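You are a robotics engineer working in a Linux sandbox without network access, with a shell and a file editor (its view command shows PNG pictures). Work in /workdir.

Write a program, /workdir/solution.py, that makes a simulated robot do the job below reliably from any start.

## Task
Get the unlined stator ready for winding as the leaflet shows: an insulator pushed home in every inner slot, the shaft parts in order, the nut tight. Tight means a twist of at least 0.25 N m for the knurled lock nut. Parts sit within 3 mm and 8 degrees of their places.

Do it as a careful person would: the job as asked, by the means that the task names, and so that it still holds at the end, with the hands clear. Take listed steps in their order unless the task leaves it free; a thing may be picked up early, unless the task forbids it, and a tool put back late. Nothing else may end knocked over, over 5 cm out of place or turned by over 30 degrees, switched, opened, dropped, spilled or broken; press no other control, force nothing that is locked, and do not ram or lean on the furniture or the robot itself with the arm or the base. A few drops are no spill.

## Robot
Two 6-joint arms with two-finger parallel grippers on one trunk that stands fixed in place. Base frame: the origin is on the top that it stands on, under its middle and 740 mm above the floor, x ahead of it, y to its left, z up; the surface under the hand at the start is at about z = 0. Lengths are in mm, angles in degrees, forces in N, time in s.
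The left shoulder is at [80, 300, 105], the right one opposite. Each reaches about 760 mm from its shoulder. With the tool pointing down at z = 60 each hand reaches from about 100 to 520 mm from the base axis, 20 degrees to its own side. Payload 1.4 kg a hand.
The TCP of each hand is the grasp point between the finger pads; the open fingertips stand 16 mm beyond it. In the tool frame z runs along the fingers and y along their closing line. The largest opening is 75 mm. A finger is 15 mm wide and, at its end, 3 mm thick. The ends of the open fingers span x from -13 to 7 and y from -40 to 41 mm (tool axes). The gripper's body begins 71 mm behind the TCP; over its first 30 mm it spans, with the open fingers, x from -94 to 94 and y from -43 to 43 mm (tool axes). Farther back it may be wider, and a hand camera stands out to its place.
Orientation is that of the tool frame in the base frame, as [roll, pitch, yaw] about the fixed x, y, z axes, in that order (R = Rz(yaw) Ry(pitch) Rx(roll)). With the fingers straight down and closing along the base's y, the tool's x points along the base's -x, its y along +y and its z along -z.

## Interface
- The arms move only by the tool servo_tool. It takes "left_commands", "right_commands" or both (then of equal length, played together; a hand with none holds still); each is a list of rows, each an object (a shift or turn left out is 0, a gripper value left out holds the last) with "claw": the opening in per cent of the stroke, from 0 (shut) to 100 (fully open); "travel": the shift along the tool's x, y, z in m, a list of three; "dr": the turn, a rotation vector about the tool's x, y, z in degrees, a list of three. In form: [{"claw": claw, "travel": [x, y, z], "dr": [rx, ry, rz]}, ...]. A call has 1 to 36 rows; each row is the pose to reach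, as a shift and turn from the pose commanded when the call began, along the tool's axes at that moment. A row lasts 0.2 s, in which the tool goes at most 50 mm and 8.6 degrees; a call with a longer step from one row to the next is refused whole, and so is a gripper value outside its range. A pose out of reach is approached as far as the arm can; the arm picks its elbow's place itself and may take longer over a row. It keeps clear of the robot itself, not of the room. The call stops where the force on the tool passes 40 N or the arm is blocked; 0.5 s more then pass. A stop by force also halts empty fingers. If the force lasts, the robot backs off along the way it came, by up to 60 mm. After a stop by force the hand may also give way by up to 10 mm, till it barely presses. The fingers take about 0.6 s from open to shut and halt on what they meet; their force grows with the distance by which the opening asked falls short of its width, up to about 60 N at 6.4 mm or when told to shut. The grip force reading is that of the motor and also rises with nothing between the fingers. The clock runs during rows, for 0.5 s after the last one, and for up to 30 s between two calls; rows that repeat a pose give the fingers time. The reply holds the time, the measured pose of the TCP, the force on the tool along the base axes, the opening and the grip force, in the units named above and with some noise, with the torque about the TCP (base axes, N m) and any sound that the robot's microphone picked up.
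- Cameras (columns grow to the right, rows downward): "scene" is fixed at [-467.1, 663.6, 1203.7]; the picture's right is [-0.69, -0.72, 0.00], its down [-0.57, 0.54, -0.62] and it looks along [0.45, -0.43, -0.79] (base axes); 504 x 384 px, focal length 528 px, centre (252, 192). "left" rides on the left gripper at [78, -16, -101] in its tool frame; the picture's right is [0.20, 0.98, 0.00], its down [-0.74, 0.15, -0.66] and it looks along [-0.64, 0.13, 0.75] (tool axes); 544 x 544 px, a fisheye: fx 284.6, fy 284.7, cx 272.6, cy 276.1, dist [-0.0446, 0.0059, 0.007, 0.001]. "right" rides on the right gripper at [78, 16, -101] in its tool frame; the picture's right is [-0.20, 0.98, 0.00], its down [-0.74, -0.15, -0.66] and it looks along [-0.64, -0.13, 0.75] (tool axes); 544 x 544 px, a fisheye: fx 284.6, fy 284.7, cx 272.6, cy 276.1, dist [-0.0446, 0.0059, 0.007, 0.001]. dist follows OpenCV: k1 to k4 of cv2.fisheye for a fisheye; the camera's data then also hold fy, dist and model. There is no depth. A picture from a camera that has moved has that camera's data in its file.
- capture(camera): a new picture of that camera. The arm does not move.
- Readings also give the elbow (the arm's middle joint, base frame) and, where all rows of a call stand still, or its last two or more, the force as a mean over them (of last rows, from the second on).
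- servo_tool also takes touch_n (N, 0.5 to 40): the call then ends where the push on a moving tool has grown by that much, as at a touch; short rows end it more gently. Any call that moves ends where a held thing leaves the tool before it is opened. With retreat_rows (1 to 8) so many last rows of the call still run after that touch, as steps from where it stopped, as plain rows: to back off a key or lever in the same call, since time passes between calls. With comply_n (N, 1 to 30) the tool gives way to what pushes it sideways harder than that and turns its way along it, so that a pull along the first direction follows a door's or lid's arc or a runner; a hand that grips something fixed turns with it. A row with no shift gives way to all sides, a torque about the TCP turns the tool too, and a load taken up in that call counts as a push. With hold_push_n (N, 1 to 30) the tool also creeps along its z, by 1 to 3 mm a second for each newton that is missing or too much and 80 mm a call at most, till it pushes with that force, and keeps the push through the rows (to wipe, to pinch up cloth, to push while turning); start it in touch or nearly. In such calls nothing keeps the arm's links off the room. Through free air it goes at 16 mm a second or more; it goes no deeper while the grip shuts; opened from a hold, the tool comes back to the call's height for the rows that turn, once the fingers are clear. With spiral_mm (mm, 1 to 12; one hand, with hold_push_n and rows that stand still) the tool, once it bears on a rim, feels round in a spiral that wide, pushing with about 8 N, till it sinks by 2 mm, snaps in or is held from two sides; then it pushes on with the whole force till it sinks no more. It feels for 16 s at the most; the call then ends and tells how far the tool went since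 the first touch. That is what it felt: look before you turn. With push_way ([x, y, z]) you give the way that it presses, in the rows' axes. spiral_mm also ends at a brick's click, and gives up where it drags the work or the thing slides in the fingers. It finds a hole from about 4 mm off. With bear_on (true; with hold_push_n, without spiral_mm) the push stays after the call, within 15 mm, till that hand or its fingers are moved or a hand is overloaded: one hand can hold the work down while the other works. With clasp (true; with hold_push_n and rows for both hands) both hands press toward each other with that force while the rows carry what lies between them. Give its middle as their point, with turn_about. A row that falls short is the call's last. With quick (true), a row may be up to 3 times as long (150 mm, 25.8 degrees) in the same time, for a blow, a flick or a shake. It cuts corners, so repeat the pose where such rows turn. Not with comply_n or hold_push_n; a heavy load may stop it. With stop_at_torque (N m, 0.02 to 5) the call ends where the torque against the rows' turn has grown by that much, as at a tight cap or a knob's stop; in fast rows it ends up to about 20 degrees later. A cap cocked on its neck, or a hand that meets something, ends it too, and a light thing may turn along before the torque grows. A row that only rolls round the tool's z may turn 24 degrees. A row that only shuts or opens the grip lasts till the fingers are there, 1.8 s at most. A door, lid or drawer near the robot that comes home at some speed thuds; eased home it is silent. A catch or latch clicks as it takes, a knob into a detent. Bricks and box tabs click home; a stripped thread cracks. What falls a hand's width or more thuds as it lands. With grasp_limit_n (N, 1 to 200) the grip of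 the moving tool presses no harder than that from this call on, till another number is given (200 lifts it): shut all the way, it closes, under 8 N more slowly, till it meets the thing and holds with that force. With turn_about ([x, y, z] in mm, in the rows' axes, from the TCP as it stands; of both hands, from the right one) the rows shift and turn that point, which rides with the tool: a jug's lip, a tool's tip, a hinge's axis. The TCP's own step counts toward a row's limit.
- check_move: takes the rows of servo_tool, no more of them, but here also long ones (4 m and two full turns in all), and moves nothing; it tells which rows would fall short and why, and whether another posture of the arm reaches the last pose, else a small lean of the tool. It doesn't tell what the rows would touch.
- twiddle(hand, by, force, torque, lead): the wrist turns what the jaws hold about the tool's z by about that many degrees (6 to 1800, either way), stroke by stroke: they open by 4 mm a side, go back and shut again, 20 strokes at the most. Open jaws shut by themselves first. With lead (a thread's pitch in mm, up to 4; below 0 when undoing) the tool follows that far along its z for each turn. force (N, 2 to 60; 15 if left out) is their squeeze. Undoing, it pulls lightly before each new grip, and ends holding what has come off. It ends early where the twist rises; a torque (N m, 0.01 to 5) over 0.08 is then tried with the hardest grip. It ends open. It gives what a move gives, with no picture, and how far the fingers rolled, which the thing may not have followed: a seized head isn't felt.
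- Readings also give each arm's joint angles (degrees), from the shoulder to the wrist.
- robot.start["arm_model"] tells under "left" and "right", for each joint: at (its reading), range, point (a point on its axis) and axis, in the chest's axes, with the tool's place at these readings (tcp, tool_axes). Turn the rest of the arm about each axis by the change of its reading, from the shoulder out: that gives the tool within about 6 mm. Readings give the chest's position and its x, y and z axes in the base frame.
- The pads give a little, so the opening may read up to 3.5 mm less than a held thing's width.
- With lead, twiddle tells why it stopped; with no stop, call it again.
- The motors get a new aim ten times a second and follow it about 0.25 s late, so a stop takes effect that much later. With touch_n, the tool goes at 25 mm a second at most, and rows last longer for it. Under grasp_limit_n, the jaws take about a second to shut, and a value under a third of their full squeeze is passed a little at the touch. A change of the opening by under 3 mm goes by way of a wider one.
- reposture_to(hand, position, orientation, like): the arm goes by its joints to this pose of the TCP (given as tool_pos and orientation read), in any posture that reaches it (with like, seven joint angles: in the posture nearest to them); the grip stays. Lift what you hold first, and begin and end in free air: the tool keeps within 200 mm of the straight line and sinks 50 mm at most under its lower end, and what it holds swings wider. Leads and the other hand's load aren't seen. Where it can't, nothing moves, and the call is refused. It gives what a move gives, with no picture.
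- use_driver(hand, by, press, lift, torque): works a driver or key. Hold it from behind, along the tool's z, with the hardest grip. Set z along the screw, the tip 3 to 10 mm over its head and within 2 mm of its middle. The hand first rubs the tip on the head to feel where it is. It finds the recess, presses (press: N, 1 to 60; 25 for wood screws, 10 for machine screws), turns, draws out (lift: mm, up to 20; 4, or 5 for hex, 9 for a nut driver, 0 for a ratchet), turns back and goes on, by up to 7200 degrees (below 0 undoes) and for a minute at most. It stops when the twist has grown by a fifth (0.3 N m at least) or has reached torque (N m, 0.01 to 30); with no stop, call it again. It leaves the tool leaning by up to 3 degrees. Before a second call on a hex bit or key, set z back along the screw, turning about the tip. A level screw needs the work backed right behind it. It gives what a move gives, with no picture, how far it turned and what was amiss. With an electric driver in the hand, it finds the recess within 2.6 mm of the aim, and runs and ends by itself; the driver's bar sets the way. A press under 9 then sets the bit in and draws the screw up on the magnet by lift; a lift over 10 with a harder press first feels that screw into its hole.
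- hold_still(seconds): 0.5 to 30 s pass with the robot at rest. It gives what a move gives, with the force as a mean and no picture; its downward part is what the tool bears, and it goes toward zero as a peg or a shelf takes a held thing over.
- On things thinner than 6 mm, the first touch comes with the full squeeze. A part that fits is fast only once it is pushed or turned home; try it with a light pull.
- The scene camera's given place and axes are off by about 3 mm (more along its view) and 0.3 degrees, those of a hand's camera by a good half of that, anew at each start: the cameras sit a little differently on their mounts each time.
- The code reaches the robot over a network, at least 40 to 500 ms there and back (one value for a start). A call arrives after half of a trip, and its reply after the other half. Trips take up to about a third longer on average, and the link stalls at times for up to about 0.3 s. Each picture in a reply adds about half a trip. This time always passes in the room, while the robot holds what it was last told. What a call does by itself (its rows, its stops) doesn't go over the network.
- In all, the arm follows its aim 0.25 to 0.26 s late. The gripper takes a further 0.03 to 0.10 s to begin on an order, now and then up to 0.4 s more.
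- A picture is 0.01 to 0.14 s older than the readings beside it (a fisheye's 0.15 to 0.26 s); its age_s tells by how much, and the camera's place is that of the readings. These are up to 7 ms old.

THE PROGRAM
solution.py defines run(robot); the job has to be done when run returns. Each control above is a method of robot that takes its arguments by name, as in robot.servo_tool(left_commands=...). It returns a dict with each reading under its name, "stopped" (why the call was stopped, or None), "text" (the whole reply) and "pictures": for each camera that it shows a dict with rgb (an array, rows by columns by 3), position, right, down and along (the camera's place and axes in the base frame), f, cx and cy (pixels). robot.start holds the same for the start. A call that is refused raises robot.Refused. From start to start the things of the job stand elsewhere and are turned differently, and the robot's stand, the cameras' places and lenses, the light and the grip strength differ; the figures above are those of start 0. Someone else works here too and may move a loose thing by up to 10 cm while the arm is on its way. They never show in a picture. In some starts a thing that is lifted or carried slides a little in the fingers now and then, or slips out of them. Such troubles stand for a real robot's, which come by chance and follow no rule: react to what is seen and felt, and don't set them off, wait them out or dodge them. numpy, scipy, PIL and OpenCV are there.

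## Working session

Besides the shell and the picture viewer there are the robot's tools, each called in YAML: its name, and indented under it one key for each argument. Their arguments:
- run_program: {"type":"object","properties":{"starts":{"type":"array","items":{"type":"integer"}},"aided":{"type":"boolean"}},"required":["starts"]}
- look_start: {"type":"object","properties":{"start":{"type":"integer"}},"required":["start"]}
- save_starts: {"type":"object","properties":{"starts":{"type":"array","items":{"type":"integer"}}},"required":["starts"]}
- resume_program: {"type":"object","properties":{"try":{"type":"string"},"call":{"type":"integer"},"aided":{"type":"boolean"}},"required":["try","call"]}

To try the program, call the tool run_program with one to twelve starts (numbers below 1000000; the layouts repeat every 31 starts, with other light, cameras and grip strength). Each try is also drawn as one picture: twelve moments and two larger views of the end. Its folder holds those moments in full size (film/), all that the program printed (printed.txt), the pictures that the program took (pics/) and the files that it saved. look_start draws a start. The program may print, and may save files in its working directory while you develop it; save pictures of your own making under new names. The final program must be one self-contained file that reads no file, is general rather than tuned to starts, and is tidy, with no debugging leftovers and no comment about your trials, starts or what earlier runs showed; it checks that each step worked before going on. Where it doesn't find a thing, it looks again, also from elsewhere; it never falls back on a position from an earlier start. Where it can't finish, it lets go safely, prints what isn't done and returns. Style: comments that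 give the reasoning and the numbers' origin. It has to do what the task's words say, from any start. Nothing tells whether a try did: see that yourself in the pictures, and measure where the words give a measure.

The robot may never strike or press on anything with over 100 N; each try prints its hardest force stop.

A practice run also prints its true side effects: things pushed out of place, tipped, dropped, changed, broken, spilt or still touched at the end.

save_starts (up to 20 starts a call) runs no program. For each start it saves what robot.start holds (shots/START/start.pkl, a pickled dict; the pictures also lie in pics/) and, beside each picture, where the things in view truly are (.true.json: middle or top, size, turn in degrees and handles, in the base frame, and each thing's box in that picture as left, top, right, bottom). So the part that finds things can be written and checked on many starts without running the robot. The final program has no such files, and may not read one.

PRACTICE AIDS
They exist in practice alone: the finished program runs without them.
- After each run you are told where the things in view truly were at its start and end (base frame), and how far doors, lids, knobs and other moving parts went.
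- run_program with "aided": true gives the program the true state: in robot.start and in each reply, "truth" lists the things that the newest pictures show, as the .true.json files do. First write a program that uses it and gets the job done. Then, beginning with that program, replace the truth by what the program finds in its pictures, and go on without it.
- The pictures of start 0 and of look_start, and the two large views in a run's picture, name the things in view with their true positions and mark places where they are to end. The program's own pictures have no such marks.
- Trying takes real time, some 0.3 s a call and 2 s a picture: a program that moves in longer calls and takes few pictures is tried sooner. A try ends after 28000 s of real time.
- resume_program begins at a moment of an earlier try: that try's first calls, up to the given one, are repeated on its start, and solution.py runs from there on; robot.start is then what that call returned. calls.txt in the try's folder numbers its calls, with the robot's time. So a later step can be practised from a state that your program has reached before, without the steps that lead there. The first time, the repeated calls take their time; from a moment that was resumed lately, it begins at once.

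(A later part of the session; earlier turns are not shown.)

```bash
cd /workdir && cat src/i_job.py
```

```text
# --------------------------------------------------------------------- job

# Postures from which a hand's camera sees all of its half of the bench, with the hand over 200 mm up.
SURVEY = np.array([(0, 0, 85, 80, 90, 0), (40, 0, 85, 80, 90, 0), (62, 0, 85, 84, 85, 85), (25, 10, 75, 84, 85, 85),
                   (-15, 10, 75, 84, 85, 85), (-55, 10, 75, 84, 85, 85), (-85, -12, 96, 84, 90, -85),
                   (-45, -12, 96, 84, 90, -85), (-5, -12, 96, 84, 90, -85), (35, -12, 96, 84, 90, -85),
                   (70, -12, 96, 84, 90, -85), (15, -25, 108, 86, 90, 0), (-50, -10, 92, 84, 90, 0)], float)
# Yaw, roll and least pitch of the hand for looking at one place from several sides.
VANTAGES = [(-80, -10, 20), (-60, 12, 15), (0, 0, 40), (0, 0, 18), (60, -12, 15), (80, 10, 20)]
NUT_TURNS = 8.0                        # the nut has 9 mm to go on a pitch of 1.5 mm; the rest is to spare
TIGHT = 0.42                           # N m: the task's 0.25 and what the friction in the reading may vary
PATIENCE = 30                          # steps without progress; a part that is regrasped thrice takes eight


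def vantages(arm, point, lowest, kinds=VANTAGES):
    """Postures that have this point in the middle of the picture, with the tool no lower than that."""
    postures, bearing = [], heading(point - shoulder(arm.side))
    for yaw, roll, least in kinds:
        for pitch, distance in itertools.product(range(least, 61, 6), range(125, 300, 20)):
            R = rot_z(bearing) @ rot_y(-pitch) @ rot_x(roll) @ rot_z(yaw) @ DOWN
            tool = Pose(point - R @ [25, 0, distance], R)
            if tool.p[2] > lowest and distance < 129 + 4 * (pitch - least) and arm.room(arm.solve(tool)) > 3:
                postures.append(arm.solve(tool))
                break
    return postures


class Job:
    def __init__(self, robot):
        self.arms = [Arm(robot, "left"), Arm(robot, "right")]
        self.scene = self.planner = None
        self.arm = self.arms[0]            # the one at work; the other is parked
        self.held = None                   # the step whose part is in the hand
        self.inspected = self.slots_checked = self.tight = False
        self.pushes = collections.Counter()        # how often each slot's insulator has been pushed
        self.idle = 0                      # steps since the job last got on

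    # ---- getting about

    def go(self, goal, rest=2):
        """Take the working arm, with what it holds, clear of everything to these joint angles."""
        way = None if goal is None else route(self.arm, goal, self.scene.obstacles(), self.held and self.held.load)
        if way is None:
            raise NoWay(f"the {self.arm.name} hand has no clear way")
        self.arm.travel(way, rest)

    def change_to(self, arm):
        if arm is not self.arm:
            self.go(PARK, 0)
            self.arm = arm

    # ---- looking

    @staticmethod
    def sweep(arm, postures):
        """Views from those of these high postures that the arm can get to. It ends parked."""
        views = []
        for angles in postures:
            with contextlib.suppress(NoWay):
                arm.travel([angles], 2)
                views.append(arm.look())
        arm.travel([PARK])
        return views

    def survey(self):
        """Find the stator, learn the arms' errors from how it shows, and find all the parts."""
        stator, sightings, views = None, [], []

        def sweep(arm, postures):
            nonlocal stator
            for view in self.sweep(arm, postures):
                views.append(view)
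                found = search_stator(view, stator)
                if found is not None:
                    stator = found
                    sightings.append(Sighting(view, stator))

        # Straight up at first, then pitched outward, as the wrist can't stay upright any higher.
        for arm in self.arms:
            up = [raised(arm, arm.tool, height) for height in (25, 55, 85)]
            arm.travel(up + [PARK] * (arm is not self.arm))
        for arm in self.arms:
            sweep(arm, SURVEY)
        if stator is None:
            raise Mishap("the stator is nowhere to be seen")
        for arm in self.arms:
            stator = calibrate(self.arms, stator, sightings)
            if norm((stator.p - shoulder(arm.side))[:2]) < 680:
                sweep(arm, vantages(arm, stator.p + CORE_TOP * UP, 200))
        self.scene = Scene(calibrate(self.arms, stator, sightings))
        # An arm that has hardly seen the stator is still degrees out, and is left parked.
        self.arms = [arm for arm in self.arms if sum(s.arm is arm for s in sightings) >= 4]
        log('sightings', [sum(s.arm is arm for s in sightings) for arm in self.arms], 'stator', self.scene.stator.p)  #DBG
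        if not self.arms:
            raise Mishap("the stator shows in too few pictures")
        self.arm, self.planner = self.arms[0], Planner(self.scene, self.arms)
        views = [view for view in views if view.arm in self.arms]
        for view in views:
            view.pose = view.stance.camera(view.arm.model)
        self.scene.map_bench(views)
        self.scene.search(views)

    def tour(self, point, lowest):
        """Views of a point from several sides."""
        views = []
        for kinds in (VANTAGES[1::2], VANTAGES[::2]):
            for angles in vantages(self.arm, point, lowest, kinds):
                if len(views) < 3:
                    with contextlib.suppress(NoWay):
                        self.go(angles)
                        views.append(self.arm.look())
        return views

    def seek(self, thing, point):
        """Look round this point of the bench for a thing that isn't where it should be."""
        scene, self.arm.claw = self.scene, 75.0
        views, known = self.tour(point * [1, 1, 0], 105), thing in scene.things
        if known:
            if len(scene.best_views(views, thing.middle, 2)) < 2:
                # Its place is hidden from here, so nothing speaks against what was seen before.
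                thing.doubted = True
                return
            scene.things.remove(thing)
        others = list(scene.things)
        scene.update(views)
        found = min((new for new in scene.things if new.shape is thing.shape and new not in others),
                    key=lambda new: norm(new.middle - point), default=None)
        thing.doubted = found is not None and norm(found.middle - thing.middle) < 8
        if known and not thing.doubted:
            scene.shun(thing.middle)
            scene.mirages += [(thing.shape, thing.middle)] * (found is None)
        if found is not None:
            log('found', found.shape.name, found.middle, found.pose.R[2, 2], found.floor, found.match)  #DBG
            # It keeps its record, so that what has failed with it isn't tried again and again.
            thing.pose, thing.floor = found.pose, found.floor
            scene.things[scene.things.index(found)] = thing

    def look_everywhere(self):
        views, self.idle = [], self.idle + PATIENCE // 4
        for arm in sorted(self.arms, key=lambda arm: arm is not self.arm):
            self.change_to(arm)
            arm.claw = 75.0
            self.go(PARK, 0)
            views += self.sweep(arm, SURVEY)
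        self.scene.update(views)

    def inspect(self):
        """See from several sides where the stator stands now, and what is in it and on it."""
        scene, yaw, places = self.scene, heading(self.scene.stator.R[:, 0]), []
        if self.held is None:
            self.change_to(min(self.arms, key=lambda arm: norm(shoulder(arm.side) - scene.stator.p) - 120 * (arm is self.arm)))
            self.arm.claw = 75.0
        views = self.tour(scene.stator.p + CORE_TOP * UP, 200)
        for view in views:
            reckoned = view.pose
            found = scene.stator if lock_on_stator(view, scene.stator) else search_stator(view)
            if found is not None:
                found = reckoned * view.pose.inv() * found
                places.append([*found.out(CORE_TOP * UP)[:2], yaw + wrap(heading(found.R[:, 0]) - yaw, SLOT_STEP)])
            view.pose = reckoned
        if not places:
            raise Mishap("the stator is nowhere to be seen")
        shift, turn = stator_frame(np.mean(places, 0)).apart(scene.stator)
        log('inspect', len(views), np.array(places) - [*scene.stator.p[:2], yaw])  #DBG
        if shift > 2.0 or turn > 1.5:
            scene.stator = stator_frame(np.mean(places, 0))
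        views = [view for view in views if lock_on_stator(view, scene.stator)]
        for view in views: spy(view, NUT, scene.seat(GUARD), 'inspect')  #DBG
        if len(views) >= 2:
            scene.take_stock(views)
        self.inspected = True
        return views

    def sight_stator(self, view):
        """Lock a view on the stator. Gives the map from the scene to the arm's own reckoning there.

        If the hand hides too much of it, the reckoning alone is good to a millimetre after an inspection.
        """
        reckoned = view.pose
        if lock_on_stator(view, self.scene.stator):
            log('lock', len(view.eyelets[0]), (reckoned * view.pose.inv()).out(self.scene.stator.p + CORE_TOP * UP) - self.scene.stator.p - CORE_TOP * UP)  #DBG
        elif not self.inspected:
            self.inspect()
            raise Mishap("the stator didn't show where it was, and has been looked at again")
        return reckoned * view.pose.inv()

    def hover(self, tool):
        """Come down beside the shaft, having seen from above it that the stator is still there. Gives the view."""
        self.go(raised(self.arm, tool, 45), 1)
        self.sight_stator(self.arm.look())
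        self.go(self.arm.solve(tool))
        return self.arm.look()

    def sight_load(self, view):
        """See how the part sits in the jaws: they centre it, but it may have slid or swung between them."""
        step, shape = self.held, self.held.thing.shape
        if not self.holds_well():
            raise Mishap(f"the {shape.name} has turned in the jaws")
        tool = view.pose * view.arm.model.seat.inv()
        part, (x, y, z), still = tool * step.tool.inv(), tool.R.T, np.zeros(3)
        # Its distance from the camera hardly shows in a picture, and is left as the grasp gave it.
        across = np.cross(y, part.out(shape.middle) - view.pose.p)
        ways = [np.r_[across / norm(across), still], np.r_[0.6 * y, still], np.r_[still, 2.5 * y]]
        log('prior', pose_miss(step.grasp.tool * tool.inv() * part, Pose([0, 0, 0])))  #DBG
        spy(view, shape, part, 'prior')  #DBG
        match, part = refine(view, shape, part, np.array(ways), tool.out(PINCH), cost=0.004, least=0.2)
        log('in hand', match, pose_miss(step.grasp.tool * tool.inv() * part, Pose([0, 0, 0])))  #DBG
        spy(view, shape, part, 'hand')  #DBG
        if shape is PLATE:
            turn, clarity = notch_turn(view, part)
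            log('notches', turn, clarity)  #DBG
            part = turned(part, turn * (clarity > 0.3))
        step.tool = part.inv() * tool

    # ---- taking and putting down

    def holds_well(self, width=None):
        """Whether the jaws span the part as planned. The pads give, so they read up to 3.5 mm less."""
        return -4.5 < self.arm.opening - (width or self.held.grasp.width) < 2.0

    def pick(self, step):
        """Take the step's part, unless a close look shows that it has to be planned anew."""
        arm, thing, grasp, shape = step.arm, step.thing, step.grasp, step.thing.shape
        self.change_to(arm)
        cloud, gap = self.scene.obstacles(thing), 0.5 - self.planner.daring
        tool = self.planner.on_bench(step.hold, shape, thing.pose, thing.floor, cloud, 3.0, gap + 2)[1]
        arm.claw = grasp.opening
        self.go(overlook(arm, tool, grasp.opening, cloud))
        before, view = thing.pose, arm.look()
        seen = self.scene.confirm(thing, view)
        spy(view, shape, thing.pose, 'pick')  #DBG
        log('close look', seen, pose_miss(thing.pose, before))  #DBG
        if not seen and not thing.doubted:
            self.seek(thing, thing.middle)
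            return
        tool, way_out = thing.pose * before.inv() * tool, self.planner.way_out(shape, thing.pose, thing.floor)
        shift, turn = thing.pose.apart(before)
        if shift > 10 or turn > 20 or self.planner.ease(arm, [tool, tool.moved(way_out)], grasp.opening, cloud, 0.5, gap) is None:
            return
        if arm.tool.apart(tool)[1] > 8:
            self.go(raised(arm, tool, 35), 0)
        arm.settle(tool, 0.7 * way_out, 1.4)
        arm.grip(0, grasp_limit_n=25 if shape is INSULATOR else 40)
        log('width', arm.opening, grasp.width)  #DBG
        # A part that is gripped aslant may well turn, and is only to be put down anyway.
        if not self.holds_well(grasp.width) and not (grasp.cost >= ASLANT and arm.opening > 8):
            if arm.opening < 3 and not seen:
                self.scene.mirages.append((shape, thing.middle))
                self.scene.things.remove(thing)
            arm.grip(grasp.opening)
            arm.shift(way_out)
            self.seek(thing, thing.middle)
            raise Mishap(f"the jaws didn't close on the {shape.name}")
        self.scene.things.remove(thing)
        self.planner.failed[thing, step.hold] -= 1
        # The part is held as far off as the hand stood, except across the jaws, which centre it.
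        off = tool.inv() * arm.tool
        self.held, step.tool = step, grasp.tool * Pose(off.p * [1, 0, 1], off.R)
        arm.burden, self.inspected, thing.doubted = WEIGHTS[shape], False, False
        arm.shift(way_out, 5)

    def let_go(self, opening):
        self.held, self.arm.burden = None, 0.0
        self.arm.grip(opening)

    def shelve(self):
        """Give up on what the held part was to do: it goes back on the bench."""
        step = self.held
        self.planner.failed[step.hold, step.target] += 3
        if isinstance(step.target, Pose):
            self.scene.shun(step.target.out(step.thing.shape.middle))
            step.thing.chain = []
        plan = self.planner.relay(step.thing, step.hold)
        step.target, step.tries = step.thing.pose if plan is None else plan.target, 0

    def put_down(self):
        """Set the part on the bench, level, for another grasp."""
        arm, step, shape = self.arm, self.held, self.held.thing.shape
        floor = round(step.target.out(shape.corners)[:, 2].min())
        way = self.planner.on_bench(step.hold, shape, step.target, floor, self.scene.obstacles(step.thing), 0.5, -3.0)
        if way is None:
            raise Mishap(f"there is no room to put the {shape.name} down")
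        part = way[1] * step.grasp.tool.inv()
        self.go(raised(arm, way[1], 30))
        if self.holds_well():
            self.sight_load(arm.look())
        tool = part * step.tool
        arm.settle(tool.moved(8 * UP), 10 * UP, 2.0)
        arm.press([tool.moved(h * UP) for h in (5, 2, 0, 0, 0)], [-f * UP for f in (0, 0, 0, 1, 2)], step.tool.into([0, 0, 0]))
< truncated lines 290-322 >
...r whose toe is caught down into its slot. Gives how deep it gets."""
        toe = Pose([-TEARDROP_LENGTH, 0, 0])
        for swing in (0, 8, 12):
            # Beyond a millimetre of slack, the slot tells better than the picture how the part sits in the jaws.
            off = (part.p - slot.p) * [1, 1, 0]
            mouth = slot.moved(off * max(0.0, 1 - 1 / (norm(off) + 1e-6)))
            if swing:
                # A turn about the narrow end brings the wide end over the slot.
                wiggle = [(turned(mouth * toe, yaw) * toe.inv()).moved(-5.5 * UP) for yaw in swing * np.sin(np.linspace(0, 2 * math.pi, 13))]
                wiggle = [pose for pose in wiggle if self.arm.room(self.arm.solve(pose * self.held.tool)) > 0]
                part = self.bear(wiggle, [-2 * UP] * len(wiggle)) if wiggle else part
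                log('wiggled', slot.p[2] - part.p[2])  #DBG
            if slot.p[2] - part.p[2] > 3.5:
                part = self.bear([mouth.moved(-down * UP) for down in (6, 8, INSERT_DEPTH, INSERT_DEPTH)], [-UP] * 4)
                log('down', pose_miss(slot.inv() * part, Pose([0, 0, 0])))  #DBG
            if slot.p[2] - part.p[2] > INSERT_DEPTH - 1.5:
                break
        return slot.p[2] - part.p[2]

    def line_slot(self):
        arm, step, k = self.arm, self.held, self.held.target
        view = self.hover(self.scene.slot(k).moved(HOVER * UP) * step.tool)
        slot = self.sight_stator(view) * self.scene.slot(k)
        self.sight_load(view)
        if self.lead_down(slot, self.feel_in(slot)) < INSERT_DEPTH - 2.5:
            raise Mishap(f"the insulator didn't go into slot {k}")
        self.let_go(step.grasp.width + 6)
        self.scene.lined.add(k)
        self.scene.proud.add(k)
        arm.shift(18 * UP)
        self.push_home(k, slot)

    def push_home(self, k, slot=None):
        """Press on the cuff with the fingertips. slot is its place as the working arm has just seen it."""
        self.pushes[k] += 1
        arm, home = self.planner.push_hold(k, self.arm)
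        if arm is None:
            raise NoWay(f"slot {k} is out of reach")
        fresh = slot is not None and arm is self.arm
        self.change_to(arm)
        arm.claw = PUSH_OPENING
        if not fresh:
            slot = self.sight_stator(self.hover(self.scene.slot(k).moved(HOVER * UP) * home)) * self.scene.slot(k)
        home = slot * home
        if arm.tool.apart(home)[1] > 25:
            self.go(arm.solve(home.moved(25 * UP)), 0)
        arm.follow(arm.line(arm.tool, home.moved(18 * UP), 8), 2)
        arm.press([home.moved(h * UP) for h in (14, 10, 6, 3, 0, 0, 0, 0)], [-f * UP for f in (0, 0, 0, 0, 1, 3, 6, 8)],
                  FINGERTIP.mean(0))
        sunk = home.p[2] - arm.tool.p[2]
        log('pushed', pose_miss(slot.inv() * arm.tool, slot.inv() * home)[:3], math.degrees(math.acos(-home.R[2, 2])), 'left', -sunk)  #DBG
        arm.follow(arm.line(home, home.moved(24 * UP), 8))
        # The hand gives by about 1.5 mm under these 8 N; with no cuff under it, it would go on by over 5 mm.
        if -0.7 < sunk < 4.5:
            self.scene.proud.discard(k)
        else:
            self.inspect()

    def thread(self):
        """Put a shaft part over the shaft's top and lead it down to its seat."""
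        arm, step, shape = self.arm, self.held, self.held.thing.shape
        costs = self.planner.on_shaft(arm, step.tool, shape, np.arange(SLOTS) * SLOT_STEP)
        if not costs:
            raise Mishap(f"the {shape.name} can't be threaded on with this grasp")
        turn = min(costs, key=costs.get)
        if shape is NUT:
            # It starts as far anticlockwise as it can, for a long first stroke.
            turns = self.planner.stroke(arm, step.tool, SHAFT_TOP + 3) or [turn]
            turn = max(costs, key=lambda turn: wrap(turn - np.mean(turns)) - 20 * costs[turn])
        top = turned(self.scene.stator, turn).moved(SHAFT_TOP * UP)
        self.go(arm.solve(top.moved(20 * UP) * step.tool))
        view = arm.look()
        top = self.sight_stator(view) * top
        self.sight_load(view)
        if shape is NUT:
            return self.start_nut(top, (turn - turns[-1] + 20) % 360 - 20)
        depth = top.p[2] - self.feel_in(top).p[2]
        travel = SHAFT_TOP - self.scene.seat(shape).p[2]
        while depth < travel - 1.0:
            aim = min(travel, depth + 12)
            part = self.bear([top.moved(-down * UP) for down in np.linspace(depth, aim, 5)[1:]], [-UP] * 4, 2)
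            log('lower', aim, pose_miss(top.inv() * part, Pose([0, 0, 0])))  #DBG
            if top.p[2] - part.p[2] < aim - 1.5:
                stir = [1.5 * polar(1.0, angle) - 2 * UP for angle in range(0, 720, 60)] + [-2 * UP]
                part = self.bear([part.moved(-UP)] * len(stir), stir)
                log('stir', pose_miss(top.inv() * part, Pose([0, 0, 0])))  #DBG
            if top.p[2] - part.p[2] < depth + 1:
                break
            depth = top.p[2] - part.p[2]
        # The part may have slid in the jaws by some millimetres.
        if depth < travel - 4:
            arm.shift((depth + 10) * UP)
            raise Mishap(f"the {shape.name} didn't go down the shaft")
        for _ in range(3 * (shape is PLATE)):
            view = arm.look()
            lock_on_stator(view, self.scene.stator)
            turn, clarity = notch_turn(view, self.scene.seat(PLATE))
            log('notches at seat', turn, clarity)  #DBG
            if abs(turn) < 2.5 or clarity < 0.3:
                break
            part = self.bear([turned(part, -turn)] * 2, [-UP] * 2)
        self.let_go(step.grasp.width + 4)
        self.scene.stack.append(shape)
        arm.shift((travel + 10) * UP, 10)

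    def start_nut(self, top, sweep):
        """Set the nut on the shaft's top, turn it clockwise by sweep under a light push, and try it with a pull."""
        arm = self.arm
        arm.settle(top.moved(2 * UP) * self.held.tool, 8 * UP, 1.1)
        self.bear([top] * 4, [-push * UP for push in range(4)], 2)
        parts = [turned(top, -turn) for turn in np.linspace(0, sweep, math.ceil(abs(sweep) / 6) + 1)]
        low = self.bear(parts, [-3 * UP] * len(parts), 2).p[2]
        lifted = self.bear(parts[-1:] * 3, [0 * UP, 2 * UP, 4 * UP], 2).p[2] - low
        log('nut started', sweep, low - top.p[2], 'lifted', lifted)  #DBG
        # A loose nut would have followed the 4 N by over 2 mm.
        if lifted > 1.7:
            raise Mishap("the nut's thread didn't take")
        self.bear(parts[-1:] * 2, [-UP] * 2)
        self.let_go(48)
        self.scene.stack.append(NUT)
        arm.shift(20 * UP)

    def wind(self, tools, down):
        """Turn the nut through these tool poses under a push. Gives the twist against that, friction included."""
        try:
            self.arm.press(tools, [-down * UP] * len(tools), PINCH, 2)
        except Mishap:
            # Jaws that slip round a seated nut are reported as having lost it.
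            if "left the tool" not in str(self.arm.reply["stopped"]):
                raise
            return math.inf
        return self.arm.torque[2]

    def tighten(self):
        """Run the nut down in strokes, with so light a grip that the jaws slip when it seats; then pull it tight."""
        arm, tool, turns = self.planner.nut_hold(self.arm)
        if len(turns) < 5:
            raise Mishap("there is no room to turn the nut")
        self.change_to(arm)
        arm.claw, middle = 48.0, len(turns) // 2
        self.go(raised(arm, turned(self.scene.stator, turns[middle]).moved(NUT_GRIP_LEVEL * UP) * tool, 34))
        base = self.sight_stator(arm.look()) * self.scene.stator.moved(NUT_GRIP_LEVEL * UP)
        tools = [turned(base, turn) * tool for turn in turns]
        arm.settle(tools[middle], 20 * UP, 2.0)
        at, idle, seated = middle, [], False
        for _ in range(math.ceil(NUT_TURNS * 360 / (turns[0] - turns[-1]))):
            arm.follow([arm.solve(tool) for tool in tools[at::-1]], 2)
            if arm.adrift:
                arm.settle(tools[0], 4 * UP, 2.0)
            at = 0
            arm.grip(0, grasp_limit_n=60 if seated else 15)
            if not self.holds_well(2 * NUT.radius):
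                arm.grip(48)
                self.scene.stack.remove(NUT)
                raise Mishap("the nut isn't on the shaft")
            # Seated, the thread stiffens by 0.025 N m a degree, so it is turned on by one step of 6 degrees
            # at a time. A push of 15 N keeps the stator from turning along.
            was_seated, rising = seated, 0
            while at < len(tools) - 1 and seated == was_seated and not self.tight:
                last = min(len(tools) - 1, at + (1 if seated else 9))
                twist, at = self.wind(tools[at + 1:last + 1], 15 if seated else 3), last
                friction = np.median(idle) if len(idle) > 2 else 0.08
                log('wind', at, seated, twist, friction, arm.tool.p - tools[at].p, arm.opening)  #DBG
                if not seated:
                    idle.append(twist)
                    seated = twist > friction + 0.1
                elif twist < math.inf:
                    rising += twist > friction + 0.3
                    self.tight = twist > friction + TIGHT or rising > 2
            if was_seated:
                arm.press([tools[at]], [0 * UP], PINCH)
                # A whole stroke without a rise shows that it was only the arm's friction.
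                seated = twist > friction + 0.1
            arm.grip(48)
            if self.tight:
                break
        arm.shift(30 * UP)
        match, rise = rise_over(self.inspect(), NUT, self.scene.seat(NUT), np.arange(-3, 12, 0.25))
        log('nut height', match, rise)  #DBG
        if not self.tight or match > LIKELY and rise > 2:
            self.tight = False
            raise Mishap("the nut isn't down on the collar")

    # ---- the whole

    def undone(self):
        """What is still to be done, in its order."""
        empty = SLOTS - len(self.scene.lined) if self.scene else SLOTS
        return [f"line {empty} of the slots"] * (empty > 0) + ["push the insulators home"] * bool(empty or self.scene.proud) \
            + [f"put on the {shape.name}" for shape in SHAFT_PARTS[len(self.scene.stack) if self.scene else 0:]] \
            + ["tighten the nut"] * (not self.tight)

    def to_push(self):
        """The slots whose insulators stand proud, unless three pushes haven't changed that."""
        return [k for k in self.scene.proud if self.pushes[k] < 3]

    def fetch(self, shape):
        if not any(thing.shape is shape for thing in self.scene.things):
            self.inspect()
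            if self.scene.missing(shape) > 0:
                self.look_everywhere()
            if self.scene.missing(shape) > 0 and not any(thing.shape is shape for thing in self.scene.things):
                self.scene.mirages = []
                raise Mishap(f"no {shape.name} is to be seen")
            return
        step = self.planner.next_step(shape, self.arm)
        if step is None:
            self.look_everywhere()
            raise Mishap(f"no {shape.name} is within reach")
        log_step(self, step)  #DBG
        step.thing.failures += 1
        self.planner.failed[step.thing, step.hold] += 1
        self.pick(step)

    def deliver(self):
        step = self.held
        if step.tries >= 3 or step.target in self.scene.lined:
            self.shelve()
        step.tries += 1
        if isinstance(step.target, Pose):
            self.put_down()
        elif step.target is None:
            self.thread()
        else:
            self.line_slot()

    def advance(self):
        """Do the next thing that has to be done."""
        scene = self.scene
        if self.held is None: checkpoint(self)  #DBG
        if self.held is not None:
            self.deliver()
        elif self.to_push():
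            self.push_home(min(self.to_push()))
        elif len(scene.lined) < SLOTS:
            self.fetch(INSULATOR)
            self.slots_checked = False
        elif not self.slots_checked:
            self.inspect()
            self.slots_checked = not self.to_push()
        elif len(scene.stack) < len(SHAFT_PARTS):
            self.fetch(SHAFT_PARTS[len(scene.stack)])
        else:
            self.tighten()

    def back_off(self):
        """Rise from where the hand has got to: clear of the shaft if it holds a ring that may be on it."""
        arm = self.arm
        on_shaft = norm((arm.tool.out(PINCH) - self.scene.stator.p)[:2]) < 20
        height = max(SHAFT_TOP + 45 - arm.tool.p[2], 0) if on_shaft else 24.0 * (arm.tool.p[2] < 130)
        steps = [raised(arm, arm.tool, h) for h in np.arange(6, height + 1, 6)]
        if steps and steps[0] is not None:
            arm.follow([angles for angles in steps if angles is not None])

    def recover(self):
        """After a mishap, back off and find out what has become of the part."""
        arm, step = self.arm, self.held
        if step is None:
            if arm.claw == 0:
                arm.grip(min(75.0, arm.opening + 12))
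            self.back_off()
            return
        arm.grip(0)
        place = arm.tool.p
        if arm.opening < 3:
            self.let_go(4)
            self.back_off()
            if norm((place - self.scene.stator.p)[:2]) < CORE_RADIUS + 30:
                self.inspect()
            if self.scene.missing(step.thing.shape) > 0:
                self.seek(step.thing, place)
            return
        self.back_off()
        if not self.holds_well() or isinstance(step.target, Pose):
            self.shelve()

    def work(self):
        """Go on until all is done, or until nothing has come of many steps in a row."""
        self.survey()
        self.carry_on()

    def carry_on(self):
        best = 0
        while not self.tight and self.idle <= PATIENCE:
            try:
                self.advance()
            except Mishap as mishap:
                print(mishap)
                log('MISHAP', mishap)  #DBG
                with contextlib.suppress(Mishap):
                    self.recover()
            done = len(self.scene.lined) + len(self.scene.stack)
            best, self.idle = max(best, done), (self.idle + 1) * (done <= best)

    def finish(self):
        """Put down what is still held, and take the hands clear."""
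        if self.held is not None:
            with contextlib.suppress(Mishap):
                self.shelve()
                self.put_down()
        if self.held is not None:
            self.let_go(75.0)
        if self.scene is not None:
            with contextlib.suppress(Mishap):
                self.back_off()
                self.go(PARK, 0)


def run(robot):
    job = Job(robot)
    try:
        job.work()
    except Mishap as mishap:
        print(mishap)
    job.finish()
    print("Not done: " + "; ".join(job.undone()) if job.undone() else "The stator is ready for winding.")
```

```bash
cd /workdir && sed -n 286,326p src/i_job.py; cat src/g_scene.py
```

```text
            self.sight_load(arm.look())
        tool = part * step.tool
        arm.settle(tool.moved(8 * UP), 10 * UP, 2.0)
        arm.press([tool.moved(h * UP) for h in (5, 2, 0, 0, 0)], [-f * UP for f in (0, 0, 0, 1, 2)], step.tool.into([0, 0, 0]))
        shift = (arm.tool.p - tool.p) * [1, 1, 0]
        log('put down', pose_miss(arm.tool, tool))  #DBG
        arm.press([tool], [0 * UP], PINCH)
        self.let_go(max(step.grasp.opening, arm.opening + 14))
        step.thing.pose, step.thing.floor = part.moved(shift), floor
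        self.scene.things.append(step.thing)
        arm.shift(24 * UP)

    # ---- fitting

    def bear(self, parts, forces, rest=1):
        """Lead the held part through these poses with these forces on its foot. Gives where it gets to."""
        step = self.held
        self.arm.press([part * step.tool for part in parts], forces, step.tool.into([-4, 0, 0]), rest)
        return self.arm.tool * step.tool.inv()

    def feel_in(self, mouth):
        """Dip the tilted part's toe in, slide it along till it is caught, and bring the part upright.

        This finds a hole that is 2 mm off, with forces of 2 N at the most. Gives where the part gets to.
        """
        shape = self.held.thing.shape
        ahead, dip = (-mouth.R[:, 0], 3.0) if shape is INSULATOR else (mouth.R[:, 0], 2.5)
        self.arm.settle(tilted(shape, mouth, TILT, SLIDE, -2) * self.held.tool, 10 * UP, 1.1)
        ways = [(TILT, SLIDE, depth) for depth in (0, dip - 1.5, dip)] + [(TILT, slide, dip) for slide in (4, 2, 0.5, 0.5)] \
            + [(tilt, 0.3, dip) for tilt in (8, 5, 2, 0, 0)]
        forces = [0 * UP, 0 * UP, -UP] + [push * ahead - UP for push in (0.3, 0.6, 1, 1.5)] + [ahead - 2 * UP] * 5
        part = self.bear([tilted(shape, mouth, *way) for way in ways], forces)
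        log('upright', pose_miss(mouth.inv() * part, Pose([0, 0, 0])))  #DBG
        return part

    def lead_down(self, slot, part):
        """Lead an insulator whose toe is caught down into its slot. Gives how deep it gets."""
        toe = Pose([-TEARDROP_LENGTH, 0, 0])
        for swing in (0, 8, 12):
            # Beyond a millimetre of slack, the slot tells better than the picture how the part sits in the jaws.
            off = (part.p - slot.p) * [1, 1, 0]
# ------------------------------------------------------------------- scene

RACK_LENGTH, RACK_WIDTH, RACK_TOP, PEG_TOP = 248.0, 42.0, 12.0, 31.0
PEGS = block(np.arange(-3, 4) * 34.0, (0,), (RACK_TOP,))
LIKELY, SURE = 0.47, 0.65              # matches of an outline: chance gives up to 0.45, a true part mostly 0.7
MAP_STEP = 4.0
MAP = np.stack(np.meshgrid(np.arange(-20, 640, MAP_STEP), np.arange(-640, 880, MAP_STEP), [0.0], indexing="ij"), -1)[:, :, 0]
STATOR_BODY = Solids([np.r_[polar(r, np.arange(0, 360, 22.5)) + low * UP, polar(r, np.arange(0, 360, 22.5)) + high * UP]
                      for r, low, high in ((CORE_RADIUS + 2, CORE_BOTTOM, CORE_TOP), (SHAFT_RADIUS, CORE_TOP, SHAFT_TOP))])


def cell(points):
    """The indices of the map's cells under these points."""
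    index = np.clip(np.round((points - MAP[0, 0])[..., :2] / MAP_STEP), 0, np.array(MAP.shape[:2]) - 1).astype(int)
    return index[..., 0], index[..., 1]


def patches(mask, least):
    """The connected pieces of a mask on the map, without all that is under least cells wide."""
    mask = cv2.morphologyEx(mask.astype(np.uint8), cv2.MORPH_CLOSE, np.ones((3, 3)))
    count, labels = cv2.connectedComponents(cv2.morphologyEx(mask, cv2.MORPH_OPEN, np.ones((least | 1,) * 2)))
    return [labels == k for k in range(1, count)]


def column(radius, low, high, step=5.0):
    """Points on the wall and the top of an upright cylinder."""
    def rim(r):
        return polar(r, np.linspace(0, 360, int(6.3 * r / step) + 2)[1:])

    return np.concatenate([rim(radius) + z * UP for z in np.linspace(low, high, int((high - low) / step) + 2)]
                          + [rim(r) + high * UP for r in np.arange(radius - step, 0, -step)])


@functools.cache
def skin(shape):
    """Points on a part's surface, in its own frame."""
    if shape is INSULATOR:
        return np.concatenate([teardrop(7.4 if z >= BODY_LENGTH else 6.0)[::2] + z * UP for z in (0, 7, 14, 22, 27, 32)])
    return column(shape.radius, 0, shape.height)


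def arm_foot(side):
    """Points on an arm's foot, with the bar across it that the robot keeps a hand away from (by check_move)."""
    bar = [(x + inset * (x > 0), y * (118 - 1.3 * inset), z) for inset, z in ((0, 14), (0, 28), (12, 43), (24, 58))
           for x, y in [(14, y) for y in np.linspace(-1, 1, 21)] + list(itertools.product((-26, -12, 0), (1, -1)))]
    return np.r_[column(42, 0, 60, 9), bar] + shoulder(side) * [1, 1, 0]


# The camera mast between the arms, and their feet.
ROBOT_POINTS = np.concatenate([column(52, 0, 70, 9), column(36, 70, 110, 9), column(24, 110, 330, 9), arm_foot(1), arm_foot(-1)])
STATOR_POINTS = np.concatenate([column(CORE_RADIUS, CORE_BOTTOM, CORE_TOP, 6), EYELETS + 2 * UP,
                                column(SHAFT_RADIUS, CORE_TOP, SHAFT_TOP, 4), column(72, 0, 16, 8)])
RACK_POINTS = block(np.linspace(-RACK_LENGTH, RACK_LENGTH, 50) / 2, np.linspace(-RACK_WIDTH, RACK_WIDTH, 9) / 2, (RACK_TOP,))
PEG_POINTS = (PEGS[:, None] + block((-3, 0, 3), (-6, 0, 6), (10, PEG_TOP - RACK_TOP))).reshape(-1, 3)


class Thing:
    """A loose part, as it was last seen."""

    def __init__(self, shape, pose, floor):
        self.shape, self.pose, self.floor = shape, pose, floor
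        self.failures = 0
        self.doubted = False               # whether a close look has missed it where others saw it
        self.chain = []                    # where it is planned to be put down on its way

    @property
    def middle(self):
        return self.pose.out(self.shape.middle)

    @property
    def upright(self):
        return self.pose.R[2, 2] > 0.9


class Scene:
    """What is known of the bench and the things on it."""

    def __init__(self, stator):
        self.stator, self.things = stator, []
        self.lined = set()                 # the slots that have their insulator
        self.proud = set()                 # those of them in which it isn't home yet
        self.stack = []                    # the parts that are on the shaft
        self.clear = self.behind = np.zeros(MAP.shape[:2], bool)       # bare bench; behind a board's front
        self.racks, self.boards = [], np.zeros((0, 3))
        self.mirages = []                  # places that looked like a part, and held none

    def slot(self, k):
        """The pose of an insulator whose foot is just at the mouth of slot k."""
        return self.stator * Pose([0, 0, 0], rot_z((k + 0.5) * SLOT_STEP)) * Pose([SLOT_CIRCLE, 0, CORE_TOP])

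    def seat(self, shape):
        """The pose of a shaft part in its place."""
        return self.stator.moved((CORE_TOP + sum(s.height for s in SHAFT_PARTS[:SHAFT_PARTS.index(shape)])) * UP)

    def fixtures(self):
        """Points on all that stays where it is."""
        return np.concatenate([ROBOT_POINTS, self.boards, self.stator.out(STATOR_POINTS)]
                              + [rack.out(RACK_POINTS) for rack in self.racks]
                              + [self.seat(shape).out(skin(shape)) for shape in self.stack])

    def obstacles(self, without=None):
        """Points on all that a hand has to keep clear of, but for this thing and its peg."""
        pegs = np.concatenate([rack.out(PEG_POINTS) for rack in self.racks] + [np.zeros((0, 3))])
        if without is not None:
            pegs = pegs[np.linalg.norm((pegs - without.middle)[:, :2], axis=1) > 15]
        cuff = skin(INSULATOR)[skin(INSULATOR)[:, 2] > 30] - BODY_LENGTH * UP
        return np.concatenate([self.fixtures(), pegs] + [self.slot(k).out(cuff) for k in self.lined]
                              + [t.pose.out(skin(t.shape)) for t in self.things if t is not without])

    def free_spots(self, without):
        """Bare places on the bench, well apart, where a part can be put down in between."""
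        bare = self.clear.copy()
        for thing in [without] + self.things:
            near = np.linalg.norm(MAP[..., :2] - thing.middle[:2], axis=-1) < thing.shape.radius + 16
            bare[near] = thing is without and thing.floor == 0
        bare[cell(self.obstacles(without))] = False
        # Farther to the sides lie thin leads, which the map doesn't show.
        bare &= abs(MAP[..., 1] - self.stator.p[1]) < 440
        room = MAP_STEP * cv2.distanceTransform(np.pad(bare, 1).astype(np.uint8), cv2.DIST_L2, 5)[1:-1, 1:-1]
        left, right = (np.linalg.norm((MAP - shoulder(side))[..., :2], axis=-1) for side in (1, -1))
        # An arm has most freedom about 290 mm from its shoulder, and a short carry is better.
        # The mast and the arms' feet leave a hand little room.
        worth = np.minimum(room, 90) - 0.04 * np.linalg.norm(MAP - self.stator.p, axis=-1) \
            - np.maximum(0, 165 - np.minimum(np.linalg.norm(MAP, axis=-1), np.minimum(left, right)))
        spots = []
        for reach, count in ((np.maximum(left, right), 3), (left, 4), (right, 4)):
            score = np.where((room > without.shape.radius + 18) & (abs(reach - 290) < 160), worth - 0.25 * abs(reach - 290), -np.inf)
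            for _ in range(count):
                for spot in spots:
                    score[np.linalg.norm(MAP - spot, axis=-1) < 60] = -np.inf
                if np.isfinite(score.max()):
                    spots.append(MAP[np.unravel_index(score.argmax(), score.shape)])
        return spots

    def shun(self, point):
        """Put nothing down near this point from now on."""
        self.clear = self.clear & (np.linalg.norm((MAP - point)[..., :2], axis=-1) > 20)

    def in_sight(self, view, points):
        """Which points a view shows, steeply enough to be of use, with neither hand nor stator in between."""
        points = np.asarray(points, float)
        ray = view.pose.p - points
        hidden = STATOR_BODY.hide(self.stator.into(view.pose.p), self.stator.into(points.reshape(-1, 3)), 1.0)
        return view.shows(points, 4.0) & (np.linalg.norm(ray, axis=-1) < 1.9 * ray[..., 2]) & ~hidden.reshape(ray.shape[:-1])

    def overhead(self, view, level):
        """The view's log colours on the map's cells at that level, and which cells it shows."""
        cells = MAP + level * UP
        coarse = self.in_sight(view, cells[1::3, 1::3]).astype(np.float32)
        shown = cv2.resize(coarse, cells.shape[1::-1], interpolation=cv2.INTER_LINEAR) > 0.8
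        return np.log(view.sample(cv2.GaussianBlur(view.rgb, (0, 0), 1.2), cells) + np.float32(12)), shown

    def map_bench(self, views):
        """Tell bare bench, racks and standing boards apart by the median colour of all views."""
        x, y = MAP[..., 0], MAP[..., 1] - self.stator.p[1]
        mostly_bench = (abs(x - 250) < 160) & (abs(y) < 420) & (np.hypot(x - self.stator.p[0], y) > 110)
        layers = []
        for view in views:
            colour, shown = self.overhead(view, 8.0)
            if (shown & mostly_bench).sum() > 500:
                layers.append(np.where(shown[..., None], colour - np.median(colour[shown & mostly_bench], 0), np.inf))
        layers = np.sort(layers, 0)
        count = np.isfinite(layers[..., :1]).sum(0)
        seen = count[..., 0] > 0
        red, green, blue = np.moveaxis(np.where(count > 0, np.take_along_axis(layers, count[None] // 2 % len(layers), 0)[0], 0), -1, 0)
        greenness, warmth = cv2.blur(green - (red + blue) / 2, (2, 2)), red - blue
        self.clear = seen & (abs(greenness) < 0.045) & (abs(warmth) < 0.2) & (abs(green) < 0.45)

        # Insulators may hide a piece of a rack, so its full length is slid along what shows of it.
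        self.racks, wood = [], np.clip(warmth, 0, 0.2) * (abs(greenness + 0.1) < 0.085)
        along = block(np.arange(-RACK_LENGTH / 2, RACK_LENGTH / 2 + 1, 2), (-14, 0, 14), (0,))
        for patch in sorted(patches((wood > 0.15) & (green > -0.4), 6), key=lambda patch: -patch.sum()):
            middle, sides, turn = cv2.minAreaRect(MAP[patch][:, :2].astype(np.float32))
            if max(sides) > 80 and min(sides) < 70 and abs(middle[1] - self.stator.p[1]) < 560:
                piece = Pose([*middle, 0], rot_z(turn + 90 * (sides[1] > sides[0])))
                rack = max((piece * Pose([shift, 0, 0]) for shift in range(-90, 91, 2)),
                           key=lambda rack: wood[cell(rack.out(along))].sum())
                if wood[cell(rack.out(along))].mean() > 0.13 and all(norm(rack.p - r.p) > 100 for r in self.racks):
                    self.racks.append(rack)

        # The leaflet leans back by 25 degrees from its front edge and is 200 mm tall; take it as steeper.
        standing = sum(patches(seen & (greenness < -0.04) & (x > 350), 14), np.zeros(x.shape, np.uint8))
        self.behind = np.cumsum(standing, 0) > 0
        wider = cv2.dilate(standing, np.ones((1, 7)))
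        fronts = [MAP[wider[:, j].argmax(), j] for j in np.nonzero(wider.any(0))[0][::2]]
        self.boards = (np.reshape(fronts, (-1, 1, 3)) + np.outer(np.arange(0, 216, 8.0), [0.33, 0, 1])).reshape(-1, 3)

    # ---- finding the loose parts

    def missing(self, shape):
        placed = len(self.lined) if shape is INSULATOR else int(shape in self.stack)
        return (SLOTS if shape is INSULATOR else 1) - placed - sum(t.shape is shape for t in self.things)

    def floors_near(self, shape, point):
        """The levels on which a part seen near this point may rest."""
        floors = {0.0}
        if any((abs(rack.into(point)[:2]) < [RACK_LENGTH / 2 + 10, RACK_WIDTH / 2 + 10]).all() for rack in self.racks):
            floors.add(RACK_TOP)
        if shape is INSULATOR:
            floors |= {t.floor + t.shape.height for t in self.things
                       if t.shape.radius > 20 and norm((t.middle - point)[:2]) < t.shape.radius + 12}
        return floors

    def taken(self, shape, point):
        """Whether a part can't be here, as something known is."""
        for thing in self.things:
            reach = 14.0 if thing.shape is INSULATOR else thing.shape.radius + 4
            rides = shape is INSULATOR and thing.shape.radius > 20 and point[2] > thing.shape.height + 5
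            if norm((thing.middle - point)[:2]) < reach and not rides:
                return True
        return norm((point - self.stator.p)[:2]) < 72 or any(kind is shape and norm((place - point)[:2]) < 12 for kind, place in self.mirages)

    def spots(self, shape, layers):
        """Points where, in most of the views, something stands out as this part would; strongest first."""
        size, found = (7.0 if shape is INSULATOR else 0.6 * shape.radius) / MAP_STEP, []
        for level, pictures in layers.items():
            total, count = 0.0, 0.0
            for colour, shown in pictures:
                weight = shown.astype(np.float32)
                tint = colour @ np.float32(shape.tint) * weight
                near, wide = (cv2.GaussianBlur(tint, (0, 0), s) / (cv2.GaussianBlur(weight, (0, 0), s) + 1e-3)
                              for s in (0.8 * size, 2.5 * size))
                total, count = total + np.clip((near - wide) / shape.contrast, -0.3, 0.8) * weight, count + weight
            lift = total / (count + 0.3)
            peaks = (lift > 0.12) & (lift >= cv2.dilate(lift, np.ones((int(size) * 2 + 3,) * 2)))
            found += zip(lift[peaks], MAP[peaks] + level * UP)
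        spots = []
        for _, point in sorted(found, key=lambda f: -f[0]):
            reach = [norm((point - shoulder(side))[:2]) for side in (1, -1)]
            if not self.behind[cell(point)] and 50 < min(reach) < 600 and norm(point[:2]) > 55 and abs(point[1] - self.stator.p[1]) < 620 \
                    and all(norm((point - other)[:2]) > 12 for other in spots):
                spots.append(point)
        return spots

    def best_views(self, views, point, count):
        """The views that show the surroundings of this point largest and most steeply."""
        around = point + block((-12, 12), (-12, 12), (0,))
        views = [view for view in views if self.in_sight(view, around).all()]
        return sorted(views, key=lambda view: norm(view.pose.p - point) ** 2 / (view.pose.p - point)[2])[:count]

    def weigh(self, shape, pose, floor, views):
        """How well the best of these views bear out a part in this pose, and the part as they have it."""
        fits = sorted((best_match(view, shape, [pose], 2.5) for view in views), key=lambda f: -f[0])[:4]
        return np.mean([f[0] for f in fits]), Thing(shape, Pose(np.mean([f[1].p for f in fits], 0), fits[0][1].R), floor)

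    def identify(self, shape, point, views):
        """The part that best explains what the views show near this point, and how well."""
        views, found = self.best_views(views, point, 6), [(0.0, None)]
        for floor, view in itertools.product(self.floors_near(shape, point), views[:2]):
            match, pose = best_match(view, shape, rest_poses(view, shape, view.pixels(point), floor, shape.rests), 14)
            if match > 0.35:
                found.append(self.weigh(shape, pose, floor, views))
        return max(found, key=lambda f: f[0])

    def on_pegs(self, views):
        """In a row on a rack the insulators run together in a picture, so each peg is tried by itself."""
        found = []
        for rack in self.racks:
            for peg in rack.out(PEGS):
                near = self.best_views(views, peg + 16 * UP, 6)
                poses = [INSULATOR.resting(rack.R @ rot_z(turn), peg, RACK_TOP) for turn in (90, -90)]
                if near and not self.taken(INSULATOR, peg):
                    found += [self.weigh(INSULATOR, best_match(view, INSULATOR, [pose], 6)[1], RACK_TOP, near)
                              for view in near[:2] for pose in poses]
        return found

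    def search(self, views):
        """Look in these views for the parts that are not accounted for."""
        layers = {level: [self.overhead(view, level) for view in views] for level in (10.0, 26.0)}
        for shape in SHAFT_PARTS + [INSULATOR]:
            wanted = self.missing(shape)
            if wanted <= 0:
                continue
            found = self.on_pegs(views) if shape is INSULATOR else []
            self.admit(found, SURE)
            for point in self.spots(shape, layers)[:3 * wanted + 10]:
                if self.missing(shape) > 0 and not self.taken(shape, point):
                    found.append(self.identify(shape, point, views))
                    self.admit(found[-1:], SURE)
            self.admit(found, LIKELY)
            self.debug = getattr(self, 'debug', {}); self.debug[shape.name] = found  #DBG

    def confirm(self, thing, view):
        """Refine a thing's pose from a close view. Gives whether it is still there."""
        shape = thing.shape
        turns = [0] if shape is not INSULATOR and thing.upright else [0, -15, 15, -30, 30, 180, 165, 195]
        match, pose = best_match(view, shape, [shape.resting(rot_z(turn) @ thing.pose.R, thing.middle, thing.floor)
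                                               for turn in turns], 6)
        log('match', match)  #DBG
        if match < LIKELY:
            return False
        if shape is PLATE and thing.upright:
            pose = pose * Pose([0, 0, 0], rot_z(notch_turn(view, pose)[0]))
        thing.pose = pose
        return True

    def take_stock(self, views):
        """Learn from views that are locked on the stator what is in its slots and on its shaft."""
        if not self.stack:
            cuffs = [rise_over(views, CUFF, self.slot(k).moved(-BODY_LENGTH * UP), np.arange(-1, 16, 0.5)) for k in range(SLOTS)]
            log('cuffs', np.array(cuffs).T * [[10], [1]])  #DBG
            # A cuff matches by over 0.4 and an empty slot by under 0.3; a height is good to 1.5 mm.
            self.lined = {k for k, (match, _) in enumerate(cuffs) if match > (0.29 if k in self.lined else 0.38)}
            self.proud = {k for k in self.lined if cuffs[k][1] > 2.2}
        for shape in SHAFT_PARTS[len(self.stack):][:len(self.lined) == SLOTS]:
            # The nut may be anywhere on its 9.5 mm of thread.
            highest = 11.0 if shape is NUT else 2.0
            match, rise = rise_over(views, shape, self.seat(shape), np.arange(-3, highest + 1.1, 0.5))
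            log('on the shaft?', shape.name, match, rise)  #DBG
            if self.missing(shape) and match > LIKELY and -2 < rise < highest:
                self.stack.append(shape)

    def update(self, views):
        """Forget the things that these views show to be gone, and look for all that is missing."""
        for thing in list(self.things):
            near = self.best_views(views, thing.middle, 4)
            if len(near) >= 2 and self.weigh(thing.shape, thing.pose, thing.floor, near)[0] < 0.3:
                self.things.remove(thing)
        if views:
            self.search(views)

    def admit(self, found, least):
        for match, thing in sorted(found, key=lambda f: -f[0]):
            if match > least and self.missing(thing.shape) > 0 and not self.taken(thing.shape, thing.middle):
                thing.match = match  #DBG
                self.things.append(thing)
```

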